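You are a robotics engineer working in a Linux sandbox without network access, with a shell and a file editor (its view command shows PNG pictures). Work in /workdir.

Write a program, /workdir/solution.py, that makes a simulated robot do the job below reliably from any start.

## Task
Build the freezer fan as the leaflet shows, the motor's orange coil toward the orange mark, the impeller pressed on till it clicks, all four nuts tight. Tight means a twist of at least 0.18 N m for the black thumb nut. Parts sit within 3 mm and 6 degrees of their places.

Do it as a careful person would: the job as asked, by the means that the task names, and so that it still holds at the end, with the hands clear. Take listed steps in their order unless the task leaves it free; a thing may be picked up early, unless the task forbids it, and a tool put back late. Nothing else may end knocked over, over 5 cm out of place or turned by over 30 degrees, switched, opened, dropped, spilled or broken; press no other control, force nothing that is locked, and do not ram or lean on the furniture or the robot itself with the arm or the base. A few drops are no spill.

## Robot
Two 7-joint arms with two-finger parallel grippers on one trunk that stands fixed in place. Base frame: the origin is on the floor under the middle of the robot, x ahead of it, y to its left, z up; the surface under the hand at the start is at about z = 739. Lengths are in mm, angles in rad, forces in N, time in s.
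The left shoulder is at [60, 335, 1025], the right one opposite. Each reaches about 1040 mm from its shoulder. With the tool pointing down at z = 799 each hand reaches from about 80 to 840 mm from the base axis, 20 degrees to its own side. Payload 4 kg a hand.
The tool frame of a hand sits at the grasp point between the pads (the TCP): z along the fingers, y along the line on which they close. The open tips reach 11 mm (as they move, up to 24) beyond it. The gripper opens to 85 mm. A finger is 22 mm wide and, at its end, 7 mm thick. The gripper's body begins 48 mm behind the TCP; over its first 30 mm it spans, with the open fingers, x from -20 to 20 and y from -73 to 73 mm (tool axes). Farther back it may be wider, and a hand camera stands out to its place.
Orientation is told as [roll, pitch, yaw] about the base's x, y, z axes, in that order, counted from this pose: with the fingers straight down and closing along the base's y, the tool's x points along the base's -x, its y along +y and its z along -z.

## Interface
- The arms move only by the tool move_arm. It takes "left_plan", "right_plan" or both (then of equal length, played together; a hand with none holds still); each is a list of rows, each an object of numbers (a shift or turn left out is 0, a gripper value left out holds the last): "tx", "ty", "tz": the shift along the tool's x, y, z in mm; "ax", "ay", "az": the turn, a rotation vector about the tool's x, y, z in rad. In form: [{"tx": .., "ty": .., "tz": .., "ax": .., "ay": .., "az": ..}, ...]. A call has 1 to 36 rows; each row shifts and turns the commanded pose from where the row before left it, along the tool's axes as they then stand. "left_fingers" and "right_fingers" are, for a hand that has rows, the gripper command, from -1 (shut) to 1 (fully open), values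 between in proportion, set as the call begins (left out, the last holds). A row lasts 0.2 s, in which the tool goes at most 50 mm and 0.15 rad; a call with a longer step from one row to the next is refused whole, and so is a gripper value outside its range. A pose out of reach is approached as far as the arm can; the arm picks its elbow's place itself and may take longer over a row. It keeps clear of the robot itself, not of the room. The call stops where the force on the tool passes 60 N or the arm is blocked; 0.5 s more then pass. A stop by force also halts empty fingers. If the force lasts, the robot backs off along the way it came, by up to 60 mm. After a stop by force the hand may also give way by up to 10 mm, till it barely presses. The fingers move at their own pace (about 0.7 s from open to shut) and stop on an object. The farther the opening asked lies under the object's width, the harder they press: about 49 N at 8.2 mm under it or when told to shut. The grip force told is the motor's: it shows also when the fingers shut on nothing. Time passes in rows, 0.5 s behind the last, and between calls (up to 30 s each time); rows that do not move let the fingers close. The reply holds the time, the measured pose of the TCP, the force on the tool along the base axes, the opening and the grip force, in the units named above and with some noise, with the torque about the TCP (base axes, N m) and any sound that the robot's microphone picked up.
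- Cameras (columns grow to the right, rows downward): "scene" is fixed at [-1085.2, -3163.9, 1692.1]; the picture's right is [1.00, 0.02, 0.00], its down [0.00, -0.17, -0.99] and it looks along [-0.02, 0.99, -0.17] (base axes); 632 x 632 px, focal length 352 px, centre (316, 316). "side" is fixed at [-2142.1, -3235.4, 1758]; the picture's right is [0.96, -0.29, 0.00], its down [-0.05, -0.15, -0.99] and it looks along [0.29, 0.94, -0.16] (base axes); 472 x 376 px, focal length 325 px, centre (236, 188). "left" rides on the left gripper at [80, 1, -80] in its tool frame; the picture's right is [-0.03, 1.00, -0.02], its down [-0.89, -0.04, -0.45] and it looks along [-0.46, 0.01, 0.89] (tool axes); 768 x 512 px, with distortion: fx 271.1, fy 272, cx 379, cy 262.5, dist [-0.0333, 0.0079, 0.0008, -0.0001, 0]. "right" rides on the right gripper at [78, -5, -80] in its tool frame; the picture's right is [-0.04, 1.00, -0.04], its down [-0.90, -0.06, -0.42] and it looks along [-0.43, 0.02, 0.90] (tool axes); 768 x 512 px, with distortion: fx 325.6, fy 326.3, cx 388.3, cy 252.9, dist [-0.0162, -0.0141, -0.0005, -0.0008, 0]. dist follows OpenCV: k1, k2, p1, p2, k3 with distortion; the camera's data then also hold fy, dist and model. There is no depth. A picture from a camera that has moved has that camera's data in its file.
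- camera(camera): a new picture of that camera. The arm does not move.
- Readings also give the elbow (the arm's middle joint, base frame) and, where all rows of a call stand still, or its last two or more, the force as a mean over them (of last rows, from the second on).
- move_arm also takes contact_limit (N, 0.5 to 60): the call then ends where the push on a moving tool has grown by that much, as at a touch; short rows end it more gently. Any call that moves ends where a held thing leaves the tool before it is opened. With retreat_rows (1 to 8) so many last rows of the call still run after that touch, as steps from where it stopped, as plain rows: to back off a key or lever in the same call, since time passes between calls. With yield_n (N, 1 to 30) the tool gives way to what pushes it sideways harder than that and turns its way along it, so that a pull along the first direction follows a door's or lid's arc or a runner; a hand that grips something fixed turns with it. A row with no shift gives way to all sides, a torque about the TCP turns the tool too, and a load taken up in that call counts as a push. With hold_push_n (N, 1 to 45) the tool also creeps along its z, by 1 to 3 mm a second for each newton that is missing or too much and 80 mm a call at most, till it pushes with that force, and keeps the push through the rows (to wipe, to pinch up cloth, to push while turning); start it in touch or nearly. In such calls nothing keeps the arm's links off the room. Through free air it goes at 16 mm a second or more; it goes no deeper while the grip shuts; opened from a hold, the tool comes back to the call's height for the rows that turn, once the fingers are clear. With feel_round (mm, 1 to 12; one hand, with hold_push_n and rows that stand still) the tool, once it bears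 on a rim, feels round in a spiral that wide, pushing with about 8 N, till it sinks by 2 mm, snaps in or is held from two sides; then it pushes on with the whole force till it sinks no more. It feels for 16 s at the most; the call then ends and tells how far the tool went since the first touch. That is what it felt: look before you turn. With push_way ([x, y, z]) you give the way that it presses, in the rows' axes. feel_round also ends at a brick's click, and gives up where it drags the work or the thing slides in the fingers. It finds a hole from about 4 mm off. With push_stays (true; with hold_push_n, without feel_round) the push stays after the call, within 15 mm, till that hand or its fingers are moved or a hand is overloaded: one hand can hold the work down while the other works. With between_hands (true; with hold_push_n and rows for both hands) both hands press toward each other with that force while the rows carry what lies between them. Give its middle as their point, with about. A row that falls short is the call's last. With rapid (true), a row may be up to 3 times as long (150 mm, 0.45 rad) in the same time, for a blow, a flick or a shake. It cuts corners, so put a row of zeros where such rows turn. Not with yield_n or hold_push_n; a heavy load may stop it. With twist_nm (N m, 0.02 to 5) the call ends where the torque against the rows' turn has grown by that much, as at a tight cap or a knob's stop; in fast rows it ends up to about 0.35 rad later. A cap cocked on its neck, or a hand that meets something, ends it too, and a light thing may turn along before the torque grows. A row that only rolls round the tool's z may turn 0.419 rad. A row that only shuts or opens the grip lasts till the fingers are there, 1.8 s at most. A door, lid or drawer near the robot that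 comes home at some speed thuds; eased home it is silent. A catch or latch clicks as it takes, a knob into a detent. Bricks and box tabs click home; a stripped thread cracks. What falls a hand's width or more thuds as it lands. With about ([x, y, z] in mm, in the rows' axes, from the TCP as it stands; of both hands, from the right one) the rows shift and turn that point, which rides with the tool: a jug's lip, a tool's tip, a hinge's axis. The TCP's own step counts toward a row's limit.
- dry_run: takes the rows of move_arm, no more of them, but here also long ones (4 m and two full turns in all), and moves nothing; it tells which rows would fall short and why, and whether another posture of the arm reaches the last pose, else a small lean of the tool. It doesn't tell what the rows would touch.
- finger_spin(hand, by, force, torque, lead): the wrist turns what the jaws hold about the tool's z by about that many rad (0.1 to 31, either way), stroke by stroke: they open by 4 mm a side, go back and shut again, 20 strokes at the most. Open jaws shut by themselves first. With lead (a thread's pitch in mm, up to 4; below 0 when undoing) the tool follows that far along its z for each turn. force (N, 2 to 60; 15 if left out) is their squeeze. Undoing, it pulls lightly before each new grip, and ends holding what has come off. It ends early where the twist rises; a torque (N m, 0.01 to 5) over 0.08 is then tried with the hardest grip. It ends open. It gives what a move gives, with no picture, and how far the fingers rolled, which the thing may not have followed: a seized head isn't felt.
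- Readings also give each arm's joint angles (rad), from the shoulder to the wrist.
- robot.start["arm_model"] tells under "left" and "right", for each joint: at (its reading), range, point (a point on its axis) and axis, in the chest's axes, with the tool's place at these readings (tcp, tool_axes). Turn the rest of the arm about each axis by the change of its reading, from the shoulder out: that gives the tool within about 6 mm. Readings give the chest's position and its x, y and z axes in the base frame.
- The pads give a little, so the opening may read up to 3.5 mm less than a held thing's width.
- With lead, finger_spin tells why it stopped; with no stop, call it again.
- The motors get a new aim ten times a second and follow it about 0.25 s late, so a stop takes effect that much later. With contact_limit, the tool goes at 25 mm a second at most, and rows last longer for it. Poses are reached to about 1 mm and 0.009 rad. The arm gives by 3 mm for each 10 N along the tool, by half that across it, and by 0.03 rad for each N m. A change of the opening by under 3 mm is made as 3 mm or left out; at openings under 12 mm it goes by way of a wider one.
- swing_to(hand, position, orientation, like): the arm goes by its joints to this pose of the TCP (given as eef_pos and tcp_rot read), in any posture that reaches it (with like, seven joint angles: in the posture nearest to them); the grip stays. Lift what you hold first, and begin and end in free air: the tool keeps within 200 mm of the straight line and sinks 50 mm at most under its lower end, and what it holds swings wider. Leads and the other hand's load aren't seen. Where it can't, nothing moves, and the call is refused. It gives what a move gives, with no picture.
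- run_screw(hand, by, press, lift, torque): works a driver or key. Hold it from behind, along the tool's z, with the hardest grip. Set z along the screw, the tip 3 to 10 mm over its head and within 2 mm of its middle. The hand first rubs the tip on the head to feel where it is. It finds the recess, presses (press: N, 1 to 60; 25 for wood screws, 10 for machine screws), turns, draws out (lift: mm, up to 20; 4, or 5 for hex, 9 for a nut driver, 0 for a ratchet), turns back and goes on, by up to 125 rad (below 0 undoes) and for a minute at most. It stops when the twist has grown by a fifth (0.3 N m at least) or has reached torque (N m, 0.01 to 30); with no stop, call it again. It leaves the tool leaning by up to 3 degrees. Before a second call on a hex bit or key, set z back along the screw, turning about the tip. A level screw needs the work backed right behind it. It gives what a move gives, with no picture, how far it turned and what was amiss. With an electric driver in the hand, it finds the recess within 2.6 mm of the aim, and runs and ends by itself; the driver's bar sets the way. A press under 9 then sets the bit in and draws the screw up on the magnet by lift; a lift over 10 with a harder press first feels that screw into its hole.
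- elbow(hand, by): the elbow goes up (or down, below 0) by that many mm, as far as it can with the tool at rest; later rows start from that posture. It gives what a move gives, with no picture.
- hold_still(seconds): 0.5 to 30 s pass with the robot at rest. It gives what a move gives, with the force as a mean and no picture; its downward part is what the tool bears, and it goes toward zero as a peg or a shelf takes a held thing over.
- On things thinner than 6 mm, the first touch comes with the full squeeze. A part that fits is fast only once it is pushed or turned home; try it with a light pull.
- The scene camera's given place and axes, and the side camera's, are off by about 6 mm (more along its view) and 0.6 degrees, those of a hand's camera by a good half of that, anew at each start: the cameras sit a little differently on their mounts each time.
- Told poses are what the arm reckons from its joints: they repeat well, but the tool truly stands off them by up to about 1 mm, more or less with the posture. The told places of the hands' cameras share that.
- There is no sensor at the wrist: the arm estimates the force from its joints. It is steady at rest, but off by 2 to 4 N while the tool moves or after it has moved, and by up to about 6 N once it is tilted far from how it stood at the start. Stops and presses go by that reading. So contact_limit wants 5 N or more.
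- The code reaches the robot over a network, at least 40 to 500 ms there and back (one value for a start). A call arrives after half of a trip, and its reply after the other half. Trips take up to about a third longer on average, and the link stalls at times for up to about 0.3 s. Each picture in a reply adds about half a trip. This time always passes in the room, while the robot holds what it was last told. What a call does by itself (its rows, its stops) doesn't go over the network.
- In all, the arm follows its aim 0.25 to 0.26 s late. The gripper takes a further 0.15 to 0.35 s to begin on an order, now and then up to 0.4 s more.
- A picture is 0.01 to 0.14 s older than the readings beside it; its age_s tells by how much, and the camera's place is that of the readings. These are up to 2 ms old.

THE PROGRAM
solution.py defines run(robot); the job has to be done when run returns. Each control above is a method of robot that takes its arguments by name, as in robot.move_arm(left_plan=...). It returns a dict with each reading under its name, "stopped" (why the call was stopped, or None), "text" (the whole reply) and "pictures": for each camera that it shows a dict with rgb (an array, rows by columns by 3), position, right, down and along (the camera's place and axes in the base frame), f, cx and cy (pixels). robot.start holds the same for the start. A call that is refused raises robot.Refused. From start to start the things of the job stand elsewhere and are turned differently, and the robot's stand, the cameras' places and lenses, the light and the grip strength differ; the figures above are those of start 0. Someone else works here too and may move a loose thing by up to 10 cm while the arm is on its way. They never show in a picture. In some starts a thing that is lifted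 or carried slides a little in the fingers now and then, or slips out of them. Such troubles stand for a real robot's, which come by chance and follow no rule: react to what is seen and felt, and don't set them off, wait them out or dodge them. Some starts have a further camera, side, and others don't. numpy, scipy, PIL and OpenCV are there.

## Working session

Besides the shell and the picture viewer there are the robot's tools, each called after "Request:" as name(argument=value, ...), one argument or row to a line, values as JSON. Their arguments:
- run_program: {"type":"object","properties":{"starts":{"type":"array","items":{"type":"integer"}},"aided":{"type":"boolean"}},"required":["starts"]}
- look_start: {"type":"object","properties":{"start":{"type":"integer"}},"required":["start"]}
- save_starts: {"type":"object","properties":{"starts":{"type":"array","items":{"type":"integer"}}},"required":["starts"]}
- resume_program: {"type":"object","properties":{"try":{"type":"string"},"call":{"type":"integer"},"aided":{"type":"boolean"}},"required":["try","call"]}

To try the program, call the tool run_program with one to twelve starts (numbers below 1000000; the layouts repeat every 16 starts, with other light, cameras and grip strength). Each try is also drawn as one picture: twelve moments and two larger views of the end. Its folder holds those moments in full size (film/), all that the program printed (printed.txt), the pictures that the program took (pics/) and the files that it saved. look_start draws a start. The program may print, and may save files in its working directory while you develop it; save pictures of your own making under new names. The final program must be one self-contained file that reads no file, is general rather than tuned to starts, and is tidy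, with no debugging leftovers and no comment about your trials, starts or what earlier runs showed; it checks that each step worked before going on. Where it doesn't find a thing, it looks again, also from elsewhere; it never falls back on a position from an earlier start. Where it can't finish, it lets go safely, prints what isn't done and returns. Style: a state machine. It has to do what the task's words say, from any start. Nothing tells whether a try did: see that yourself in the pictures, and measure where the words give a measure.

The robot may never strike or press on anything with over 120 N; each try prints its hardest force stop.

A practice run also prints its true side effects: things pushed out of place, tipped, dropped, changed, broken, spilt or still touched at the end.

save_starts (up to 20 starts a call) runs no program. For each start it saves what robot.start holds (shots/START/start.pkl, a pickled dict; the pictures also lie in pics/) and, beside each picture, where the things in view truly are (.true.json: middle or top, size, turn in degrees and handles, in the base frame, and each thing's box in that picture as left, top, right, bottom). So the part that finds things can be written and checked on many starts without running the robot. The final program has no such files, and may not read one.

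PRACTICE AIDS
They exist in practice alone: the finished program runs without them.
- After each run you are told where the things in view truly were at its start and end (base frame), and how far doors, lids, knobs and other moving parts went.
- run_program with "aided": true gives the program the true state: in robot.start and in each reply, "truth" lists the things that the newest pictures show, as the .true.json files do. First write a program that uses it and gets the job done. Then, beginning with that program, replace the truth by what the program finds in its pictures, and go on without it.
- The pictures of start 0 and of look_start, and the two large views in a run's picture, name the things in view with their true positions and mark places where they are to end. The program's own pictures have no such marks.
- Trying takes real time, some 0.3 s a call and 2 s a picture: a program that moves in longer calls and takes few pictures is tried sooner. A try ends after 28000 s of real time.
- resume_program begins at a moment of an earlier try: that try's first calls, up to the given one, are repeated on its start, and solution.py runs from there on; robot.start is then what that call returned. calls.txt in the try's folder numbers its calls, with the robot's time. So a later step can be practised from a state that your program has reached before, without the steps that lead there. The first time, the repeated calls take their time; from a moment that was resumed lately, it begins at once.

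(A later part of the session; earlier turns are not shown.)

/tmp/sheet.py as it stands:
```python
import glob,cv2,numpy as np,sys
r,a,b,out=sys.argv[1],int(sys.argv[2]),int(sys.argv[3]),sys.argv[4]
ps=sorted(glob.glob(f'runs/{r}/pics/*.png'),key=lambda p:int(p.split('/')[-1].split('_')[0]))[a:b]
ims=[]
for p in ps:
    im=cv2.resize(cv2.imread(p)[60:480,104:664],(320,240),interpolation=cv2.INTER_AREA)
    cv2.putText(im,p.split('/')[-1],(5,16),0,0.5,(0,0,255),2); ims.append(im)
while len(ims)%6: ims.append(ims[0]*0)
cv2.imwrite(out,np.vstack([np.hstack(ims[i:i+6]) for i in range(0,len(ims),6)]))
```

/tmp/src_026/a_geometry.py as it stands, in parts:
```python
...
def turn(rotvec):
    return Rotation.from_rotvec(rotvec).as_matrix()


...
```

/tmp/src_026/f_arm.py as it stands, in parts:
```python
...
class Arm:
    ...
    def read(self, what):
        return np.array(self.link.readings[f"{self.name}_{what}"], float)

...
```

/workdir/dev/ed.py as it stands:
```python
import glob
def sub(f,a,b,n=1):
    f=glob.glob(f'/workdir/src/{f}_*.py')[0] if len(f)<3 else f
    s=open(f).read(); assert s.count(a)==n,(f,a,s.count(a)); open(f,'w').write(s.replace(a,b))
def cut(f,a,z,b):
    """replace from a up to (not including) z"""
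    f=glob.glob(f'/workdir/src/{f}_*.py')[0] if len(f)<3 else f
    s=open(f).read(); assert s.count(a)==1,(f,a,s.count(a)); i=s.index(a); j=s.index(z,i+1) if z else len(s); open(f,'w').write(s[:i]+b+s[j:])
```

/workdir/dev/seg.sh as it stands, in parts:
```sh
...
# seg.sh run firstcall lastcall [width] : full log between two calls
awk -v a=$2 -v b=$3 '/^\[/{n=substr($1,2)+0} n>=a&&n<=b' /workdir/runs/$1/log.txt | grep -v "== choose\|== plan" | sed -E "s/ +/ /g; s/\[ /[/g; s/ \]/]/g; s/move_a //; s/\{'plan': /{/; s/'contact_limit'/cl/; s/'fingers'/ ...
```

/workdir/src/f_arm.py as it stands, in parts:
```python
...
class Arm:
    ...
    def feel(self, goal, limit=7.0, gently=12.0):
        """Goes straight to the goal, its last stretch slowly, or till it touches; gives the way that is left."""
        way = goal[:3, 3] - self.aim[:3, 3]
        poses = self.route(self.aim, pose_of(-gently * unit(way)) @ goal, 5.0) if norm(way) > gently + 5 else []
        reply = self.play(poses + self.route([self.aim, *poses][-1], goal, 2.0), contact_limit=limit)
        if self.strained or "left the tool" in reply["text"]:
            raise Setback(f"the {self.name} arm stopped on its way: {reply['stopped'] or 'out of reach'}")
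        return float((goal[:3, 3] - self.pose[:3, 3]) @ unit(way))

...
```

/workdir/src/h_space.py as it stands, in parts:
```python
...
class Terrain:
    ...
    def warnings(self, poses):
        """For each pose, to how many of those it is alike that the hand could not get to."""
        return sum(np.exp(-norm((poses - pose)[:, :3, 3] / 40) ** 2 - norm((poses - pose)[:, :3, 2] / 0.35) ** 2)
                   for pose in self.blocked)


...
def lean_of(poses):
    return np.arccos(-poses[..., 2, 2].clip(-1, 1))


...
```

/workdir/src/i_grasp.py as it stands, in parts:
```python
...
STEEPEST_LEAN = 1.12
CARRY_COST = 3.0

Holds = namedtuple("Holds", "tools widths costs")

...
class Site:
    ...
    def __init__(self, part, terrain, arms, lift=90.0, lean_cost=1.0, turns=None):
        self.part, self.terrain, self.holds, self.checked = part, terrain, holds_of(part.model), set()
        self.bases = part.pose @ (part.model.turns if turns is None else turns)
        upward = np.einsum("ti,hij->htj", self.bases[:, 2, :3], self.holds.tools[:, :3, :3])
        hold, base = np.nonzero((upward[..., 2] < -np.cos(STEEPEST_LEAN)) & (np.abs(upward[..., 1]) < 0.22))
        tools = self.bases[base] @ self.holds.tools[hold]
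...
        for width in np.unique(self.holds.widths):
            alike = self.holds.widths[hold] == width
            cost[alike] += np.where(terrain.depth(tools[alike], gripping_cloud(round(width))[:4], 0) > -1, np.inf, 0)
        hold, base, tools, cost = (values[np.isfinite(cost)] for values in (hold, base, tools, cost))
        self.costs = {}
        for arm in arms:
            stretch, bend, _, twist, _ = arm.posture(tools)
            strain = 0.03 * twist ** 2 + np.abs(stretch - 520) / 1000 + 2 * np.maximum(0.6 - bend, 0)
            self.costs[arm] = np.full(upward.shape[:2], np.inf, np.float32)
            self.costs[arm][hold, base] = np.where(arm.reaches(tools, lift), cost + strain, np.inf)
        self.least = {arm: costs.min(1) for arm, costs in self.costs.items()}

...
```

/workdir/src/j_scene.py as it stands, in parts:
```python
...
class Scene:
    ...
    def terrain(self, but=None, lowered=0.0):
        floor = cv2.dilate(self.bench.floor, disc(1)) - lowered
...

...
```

Request:
resume_program(
  try="028_start417",
  call=602,
)

```text
start 417: the program ran to its end; ended at 1928 s after 218 calls; force stops 0; side effects: none; picture: runs/033_start417/film.png
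truly, at the start (base frame, mm): fan base plate middle [643.0, -44.0, 786.0], turned -117.0 degrees; motor cushion middle [560.0, 314.0, 747.0], turned 125.0 degrees; fan motor middle [436.0, 205.0, 773.0], turned 106.0 degrees; drip ring middle [417.0, 364.0, 745.0], turned 111.0 degrees; fan shroud middle [648.0, 163.0, 758.0], turned 26.0 degrees; fan guard middle [663.0, -275.0, 748.0], turned 172.0 degrees; fan spacer middle [549.0, 160.0, 765.0], turned 37.0 degrees; fan spacer middle [775.0, 145.0, 755.0], turned 153.0 degrees; fan spacer middle [651.0, 269.0, 765.0], turned -134.0 degrees; fan spacer middle [506.0, 124.0, 765.0], turned -159.0 degrees; fan impeller middle [506.0, -239.0, 754.0], turned -154.0 degrees; black thumb nut middle [540.0, -361.0, 748.0], turned -160.0 degrees; black thumb nut middle [476.0, -450.0, 748.0], turned -177.0 degrees; black thumb nut middle [564.0, -424.0, 748.0], turned 65.0 degrees; black thumb nut middle [648.0, -445.0, 748.0], turned 168.0 degrees; fan motor board middle [574.0, 246.0, 736.0], turned -84.0 degrees
truly, at the end (base frame, mm): fan base plate middle [566.0, -28.0, 786.0], turned -117.0 degrees; motor cushion middle [566.0, -28.0, 744.0], turned 63.0 degrees; fan motor middle [559.0, -24.0, 774.0], turned -116.0 degrees; fan shroud middle [566.0, -28.0, 804.0], turned -27.0 degrees; fan guard middle [566.0, -28.0, 830.0], turned 153.0 degrees; fan spacer middle [486.0, -54.0, 762.0], turned -52.0 degrees; fan spacer middle [592.0, -108.0, 762.0], turned 96.0 degrees; fan spacer middle [539.0, 52.0, 762.0], turned -137.0 degrees; fan spacer middle [646.0, -2.0, 762.0], turned -142.0 degrees; fan impeller middle [566.0, -28.0, 803.0], turned -150.0 degrees; black thumb nut middle [592.0, -108.0, 837.0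], turned -121.0 degrees; black thumb nut middle [485.0, -54.0, 837.0], turned -131.0 degrees; black thumb nut middle [539.0, 53.0, 837.0], turned 123.0 degrees; black thumb nut middle [646.0, -1.0, 837.0], turned -117.0 degrees; cleaning cupboard first door middle [120.0, 516.0, 945.0], turned to 0.0 degrees (shut 0.0, open 95.0); fan guard board middle [580.0, -329.0, 736.0], turned -93.0 degrees
truly, parts that move: cleaning cupboard first door turns from 0 (shut) to 95 (open) degrees: 0 at the start, 0 to 0 on the way, 0 at the end
pick: the hand met something on its way down
pick: the hand met something on its way down
insert: the nut does not go on
nut fitted
Not done: 4 x nut not tight
```

```bash
cd /workdir && cp /tmp/final_026.py solution.py; for r in $(ls -d runs/03[2-9]_start417); do echo $r; grep "plan_carry\|>>>\|seated" $r/log.txt | cut -c1-170; done
```

```text
runs/032_start417
[609 p3]  plan_carry: left cost 0.37 seat False w25.5 load [ 0.    0.   16.22] lean [0.19 0.  ] to [490.5 141.3 752. ] y150.0 t90.0 (2.6s)
[627 p8]  plan_carry: left cost 2.91 seat True w25.5 load [-0.    0.   19.72] lean [59.44 29.93] to [646.7  -1.3 830.8] y18.1 t0.1 (0.3s)
[653 p13]  seated: nut True off [-0.2 -0.1 -0.3] y-11.6 t0.1 s=0.52  (0.5s)
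[653 p13] >>> nut fitted
[656 p13] >>> Not done: 4 x nut not tight
runs/033_start417
[609 p3]  plan_carry: right cost 4.01 seat True w25.5 load [ 0.    0.   19.72] lean [29.89 60.09] to [646.7  -1.3 830.8] y-176.9 t0.1 (0.3s)
[615 p4] >>> pick: the hand met something on its way down
[630 p10]  plan_carry: right cost 6.00 seat True w25.5 load [ 0.    0.   19.72] lean [29.99 60.06] to [646.4  -1.4 830.5] y-176.8 t0.1 (1.4s)
[635 p11] >>> pick: the hand met something on its way down
[650 p17]  plan_carry: left cost 1.16 seat False w25.5 load [ 0.    0.   16.22] lean [0.81 0.  ] to [610.5 153.3 752. ] y30.0 t90.0 (2.8s)
[667 p22]  plan_carry: left cost 3.55 seat True w25.5 load [-0.    0.   19.72] lean [44.15 44.92] to [646.4  -1.6 830.6] y-161.8 t0.1 (0.2s)
[741 p49] >>> insert: the nut does not go on
[799 p74]  plan_carry: left cost 3.98 seat True w25.5 load [-0.    0.   19.72] lean [30.02 59.86] to [647.   -1.3 831. ] y-161.9 t0.2 (0.1s)
[819 p80]  seated: nut True off [ 0.1 -0.3 -0.6] y-16.1 t0.1 s=0.55  (0.6s)
[819 p80] >>> nut fitted
[820 p80] >>> Not done: 4 x nut not tight
```

```bash
cd /workdir && awk -F'[][ ]' '$2>=667 && $2<=700' runs/033_start417/log.txt | grep -v "track\|{'plan': [0-9]*}" | cut -c1-200 | sed 's/contact_limit/cl/; s/stopped in//' | head -50; echo; awk -F'[][ ]' '$2>=799 && $2<=816' runs/033_start417/log.txt | grep "in_hand\|contact" | cut -c1-200; python /tmp/sheet.py 033_start417 23 35 /tmp/s33.png
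```

```text
[667 p22]  identify: nut [610.9 153.4 752.3] y29.6 t89.1 moved 0.5 s=0.54  (1.4s)
[667 p22] == plan  sim 1591.7 real 205 cpu 32 mem 260
[667 p22]  plan_carry: left cost 3.55 seat True w25.5 load [-0.    0.   19.72] lean [44.15 44.92] to [646.4  -1.6 830.6] y-161.8 t0.1 (0.2s)
[667 p22] == pick  sim 1591.7 real 205 cpu 32 mem 270
[668 p22]    1595.6 l elbow {'by': 300} [612.8, 188.5, 819.1] [-0.222, -0.01, 0.567] F [0.5, 0.8, 0.2] Mz -0.16 w 85.2 0.0 left hand out of reach, approached as far as the arm can: row 1 (2.7s)
[669 p22]    1597.8 l move_a {'plan': 8, 'fingers': -0.16} [604.2, 177.5, 815.2] [-0.327, 0.497, 1.496] F [1.8, 0.4, -1.4] Mz -0.14 w 36.0 0.0  (1.9s)
[670 p22]    1599.1 l elbow {'by': 300} [604.2, 177.9, 815.8] [-0.326, 0.497, 1.494] F [1.2, 0.8, -1.8] Mz -0.15 w 36.0 0.0 left hand out of reach, approached as far as the arm can: row 1 (1.0s)
[671 p22]    1600.4 l move_a {'plan': 3, 'fingers': -0.16} [600.4, 174.1, 816.2] [-0.114, 0.717, 1.914] F [1.0, 0.9, -0.9] Mz -0.19 w 36.0 0.1  (1.1s)
[672 p22]    1601.9 l elbow {'by': 300} [600.7, 174.3, 815.2] [-0.117, 0.716, 1.911] F [1.5, 1.0, -0.8] Mz -0.25 w 36.0 0.1 left hand out of reach, approached as far as the arm can: row 1 (1.2s)
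[673 p22]    1603.3 l move_a {'plan': 4, 'fingers': -0.16} [599.6, 173.4, 799.4] [-0.009, 0.773, 2.079] F [0.1, 1.3, 0.6] Mz -0.03 w 36.0 0.0  (1.2s)
[676 p23]    1607.7 l move_a {'plan': 12, 'cl': 7.0} [599.6, 174.0, 766.3] [-0.009, 0.773, 2.087] F [-0.2, 0.8, 0.1] Mz 0.11 w 36.0 0.1  (2.7s)
[677 p23]    1609.9 l move_a {'plan': 5, 'fingers': -0.61} [599.7, 174.5, 766.8] [-0.016, 0.766, 2.082] F [-1.3, 0.9, -0.2] Mz 0.08 w 24.8 50.7  (3.1s)
[677 p23] == bring  sim 1609.9 real 222 cpu 32 mem 270
[679 p24]  in_hand: shift [ 0.17 -0.07  2.92] turn [-0.88 10.09  4.28] s=0.53  (0.3s)
[679 p24]  line_up: off [ 0.07 -1.37 39.24] (3.3s)
[681 p25]  in_hand: shift [ 0.54 -0.03  5.84] turn [-0.1   4.35  0.08] s=0.77  (0.5s)
[681 p25]  line_up: off [ 1.76 -3.25 15.98] (3.4s)
[681 p25] == insert  sim 1621.2 real 249 cpu 39 mem 270
[683 p25]    1628.3 l move_a {'plan': 10, 'cl': 7.0} [639.5, 20.8, 859.4] [-0.131, -1.035, -1.112] F [0.5, 2.2, -1.2] Mz -0.04 w 24.8 50.8  row 9 (left hand): TOUCH (8.6s)
[684 p26]  in_hand: shift [-7.59  0.22  1.3 ] turn [-0.61 -7.79 -0.62] s=0.63  (0.5s)
[684 p26]  line_up: off [ 2.53 -5.59 10.04] (3.2s)
[686 p27]  in_hand: shift [0.44 0.11 0.13] turn [ 0.    0.16 -0.15] s=0.56  (0.4s)
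[686 p27]  line_up: off [ 2.6  -4.6  19.02] (0.7s)
[688 p27]    1637.4 l move_a {'plan': 10, 'cl': 7.0} [637.6, 24.7, 858.1] [-0.101, -0.904, -1.161] F [-0.2, 1.7, 1.0] Mz -0.03 w 24.8 50.9  row 9 (left hand): TOUCH (7.2s)
[689 p28]  in_hand: shift [0.12 0.05 0.03] turn [ 0.    0.07 -0.09] s=0.43  (0.5s)
[689 p28]  line_up: off [-0.28 -0.07  4.7 ] (3.3s)
[691 p29]  in_hand: shift [-0.01  0.04 -0.02] turn [ 0.    0.03 -0.03] s=0.46  (0.5s)
[691 p29]  line_up: off [-0.43 -0.41 18.18] (3.5s)
[693 p29]    1649.1 l move_a {'plan': 10, 'cl': 7.0} [638.2, 24.1, 860.9] [-0.098, -0.897, -1.159] F [-0.7, 1.4, 0.9] Mz 0.06 w 24.8 50.8  row 7 (left hand): TOUCH (7.0s)
[694 p30]  in_hand: shift [-0.33  0.04 -0.12] turn [-0.   -0.04 -0.03] s=0.44  (0.4s)
[694 p30]  line_up: off [ 0.1  -0.18  7.46] (3.1s)
[696 p31]  in_hand: shift [0.08 0.05 0.01] turn [-0.    0.05  0.  ] s=0.48  (0.5s)
[696 p31]  line_up: off [ 0.16 -1.49 19.26] (3.4s)
[698 p31]    1661.2 l move_a {'plan': 10, 'cl': 7.0} [638.1, 25.3, 858.0] [-0.099, -0.899, -1.159] F [0.6, 2.5, 0.5] Mz -0.11 w 24.8 50.6  row 10 (left hand): TOUCH (8.4s)
[699 p32]  in_hand: shift [ 0.03 -0.   -0.01] turn [-0.    0.05  0.02] s=0.45  (0.6s)
[699 p32]  line_up: off [0.34 0.94 4.45] (3.7s)

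[804 p75]    1880.7 l move_a {'plan': 12, 'contact_limit': 7.0} [601.6, 172.3, 769.1] [0.005, 0.522, 2.131] F [-0.1, 1.6, 0.2] Mz 0.05 w 35.2 0.0  (2.1s)
[807 p76]  in_hand: shift [-0.81  0.03 -0.22] turn [-0.   -0.42  0.04] s=0.63  (0.3s)
[809 p77]  in_hand: shift [-0.13 -0.   -0.03] turn [-0.   -0.48  0.05] s=0.64  (0.4s)
[811 p77]    1900.7 l move_a {'plan': 10, 'contact_limit': 7.0} [641.0, 14.6, 849.1] [-0.004, -1.028, -1.251] F [-0.8, 4.3, 5.4] Mz -0.16 w 24.8 51.6  (9.2s)
```

View /tmp/s33.png

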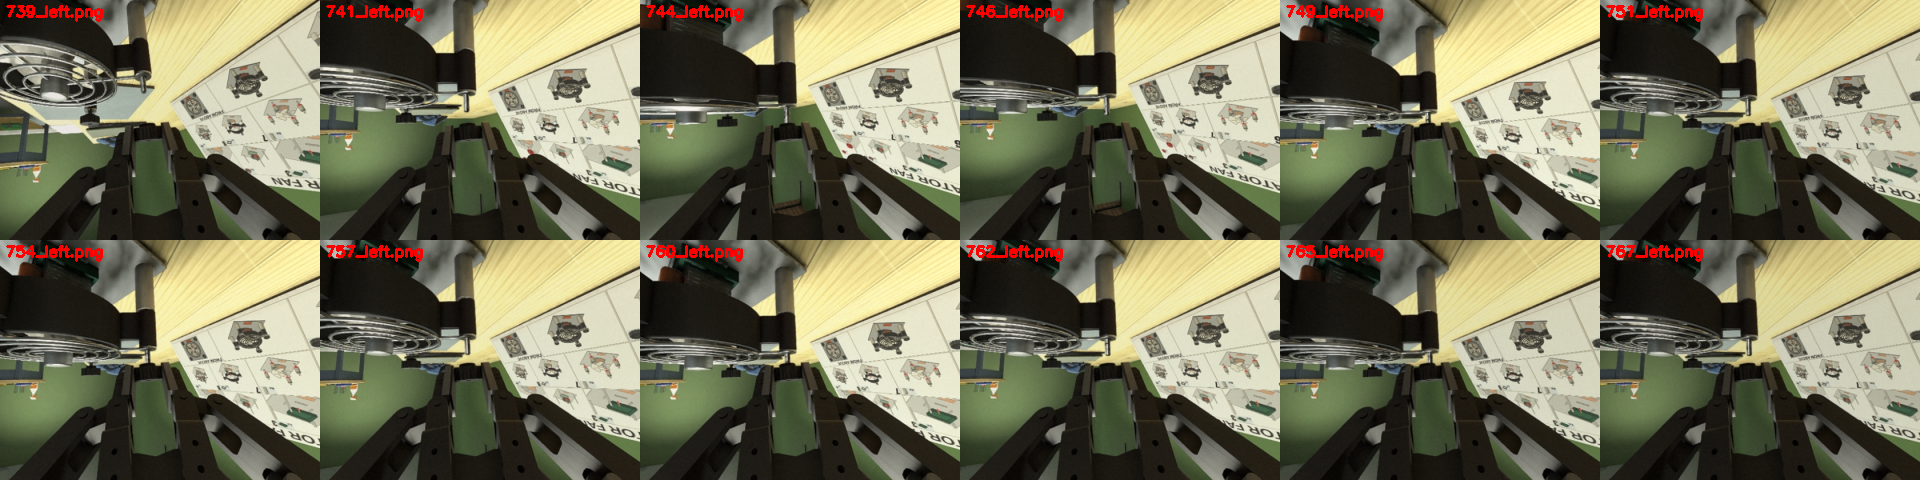

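```bash
cd /workdir && python - <<'E'
exec(open('dev/ed.py').read())
sub('i','''        cost = lean_cost * lean_of(tools) + 4 * np.abs(tools[:, 2, 1]) + 2 * terrain.warnings(tools)
''','''        edge_on = np.maximum(tools[:, 2, :3] @ PAD_SIGHT + 0.33, 0)
        cost = lean_cost * (lean_of(tools) + 3 * edge_on) + 4 * np.abs(tools[:, 2, 1]) + 2 * terrain.warnings(tools)
''')
sub('i','''CARRY_COST = 3.0
''','''CARRY_COST = 3.0
PAD_SIGHT = turn(-Y * 0.675) @ Z  # from the camera to the pads; the more level it runs, the worse a load is measured
''')
E
python dev/t_plans.py src > /tmp/p_new2.txt; diff /tmp/p_new.txt /tmp/p_new2.txt | grep '^[<>]' | cut -c1-120 | head -40; grep -v tight /tmp/p_new2.txt | awk -F'[][]' '{split($4,a,","); if (a[1]>25||a[2]>25) print}'
```

```text
< 321 tight ('right', 60)
> 321 tight ('right', 45)
< 324 4 spacer ('right', 3.69, True, [-4.0, 0.0, 20.0], [45.0, 45.0])
> 324 4 spacer ('right', 3.95, True, [-7.0, 0.0, 17.0], [60.0, 30.0])
< 328 tight ('left', 60)
> 328 tight ('left', 15)
324 4 spacer ('right', 3.95, True, [-7.0, 0.0, 17.0], [60.0, 30.0])
328 6 spacer ('left', 3.35, True, [-16.0, 0.0, 32.0], [31.0, 30.0])
335 4 spacer ('left', 3.74, True, [-9.0, 0.0, 11.0], [60.0, 30.0])
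```

```bash
cd /workdir && cat src/*.py > solution.py && python -c "exec(open('solution.py').read())" && awk 'length>120' solution.py | wc -l && diff /tmp/final_026.py solution.py; cp solution.py /tmp/final_034.py; cp -r src /tmp/src_034
```

```text
0
1287c1287,1288
<     def __init__(self, floor, clouds):
---
>     def __init__(self, floor, clouds, blocked=()):
>         self.blocked = blocked
1306a1308,1312
>     def warnings(self, poses):
>         """For each pose, to how many of those it is alike that the hand could not get to."""
>         return sum(np.exp(-norm((poses - pose)[:, :3, 3] / 40) ** 2 - norm((poses - pose)[:, :3, 2] / 0.35) ** 2)
>                    for pose in self.blocked)
> 
1309c1315
< def hand_cloud(opening):
---
> def hand_cloud(opening, coarse=20.0):
1312c1318
<             tube(48, -WRIST_TO_TCP - 40, -150)]
---
>             block(12, 15, -120, -79, (-39, 0)), tube(48, -WRIST_TO_TCP - 40, -150)]
1315c1321
<                       solid.grown(2.0).cloud(7.0 if solid.pose[2, 3] > -100 else 20.0) for solid in solids])
---
>                       solid.grown(2.0).cloud(7.0 if solid.pose[2, 3] > -100 else coarse) for solid in solids])
1406a1413
> PAD_SIGHT = turn(-Y * 0.675) @ Z  # from the camera to the pads; the more level it runs, the worse a load is measured
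1433c1440
<     return np.vstack([tips, closed[closed[:, 2] > 10], hand_cloud(width + SLACK)])
---
>     return np.vstack([tips, closed[closed[:, 2] > 10], hand_cloud(width + SLACK, 8.0)])
1445c1452,1453
<         cost = lean_cost * lean_of(tools) + 4 * np.abs(tools[:, 2, 1])
---
>         edge_on = np.maximum(tools[:, 2, :3] @ PAD_SIGHT + 0.33, 0)
>         cost = lean_cost * (lean_of(tools) + 3 * edge_on) + 4 * np.abs(tools[:, 2, 1]) + 2 * terrain.warnings(tools)
1593a1602
>         self.blocked = []  # poses that the hand could not come down to
1630c1639
<         return Terrain(floor, [self.bench.leaflet_cloud, *(part.cloud for part in self.others(but))])
---
>         return Terrain(floor, [self.bench.leaflet_cloud, *(part.cloud for part in self.others(but))], self.blocked)
1969a1979
>             self.scene.blocked.append(tool)
2122a2133
>         self.scene.blocked.clear()
```

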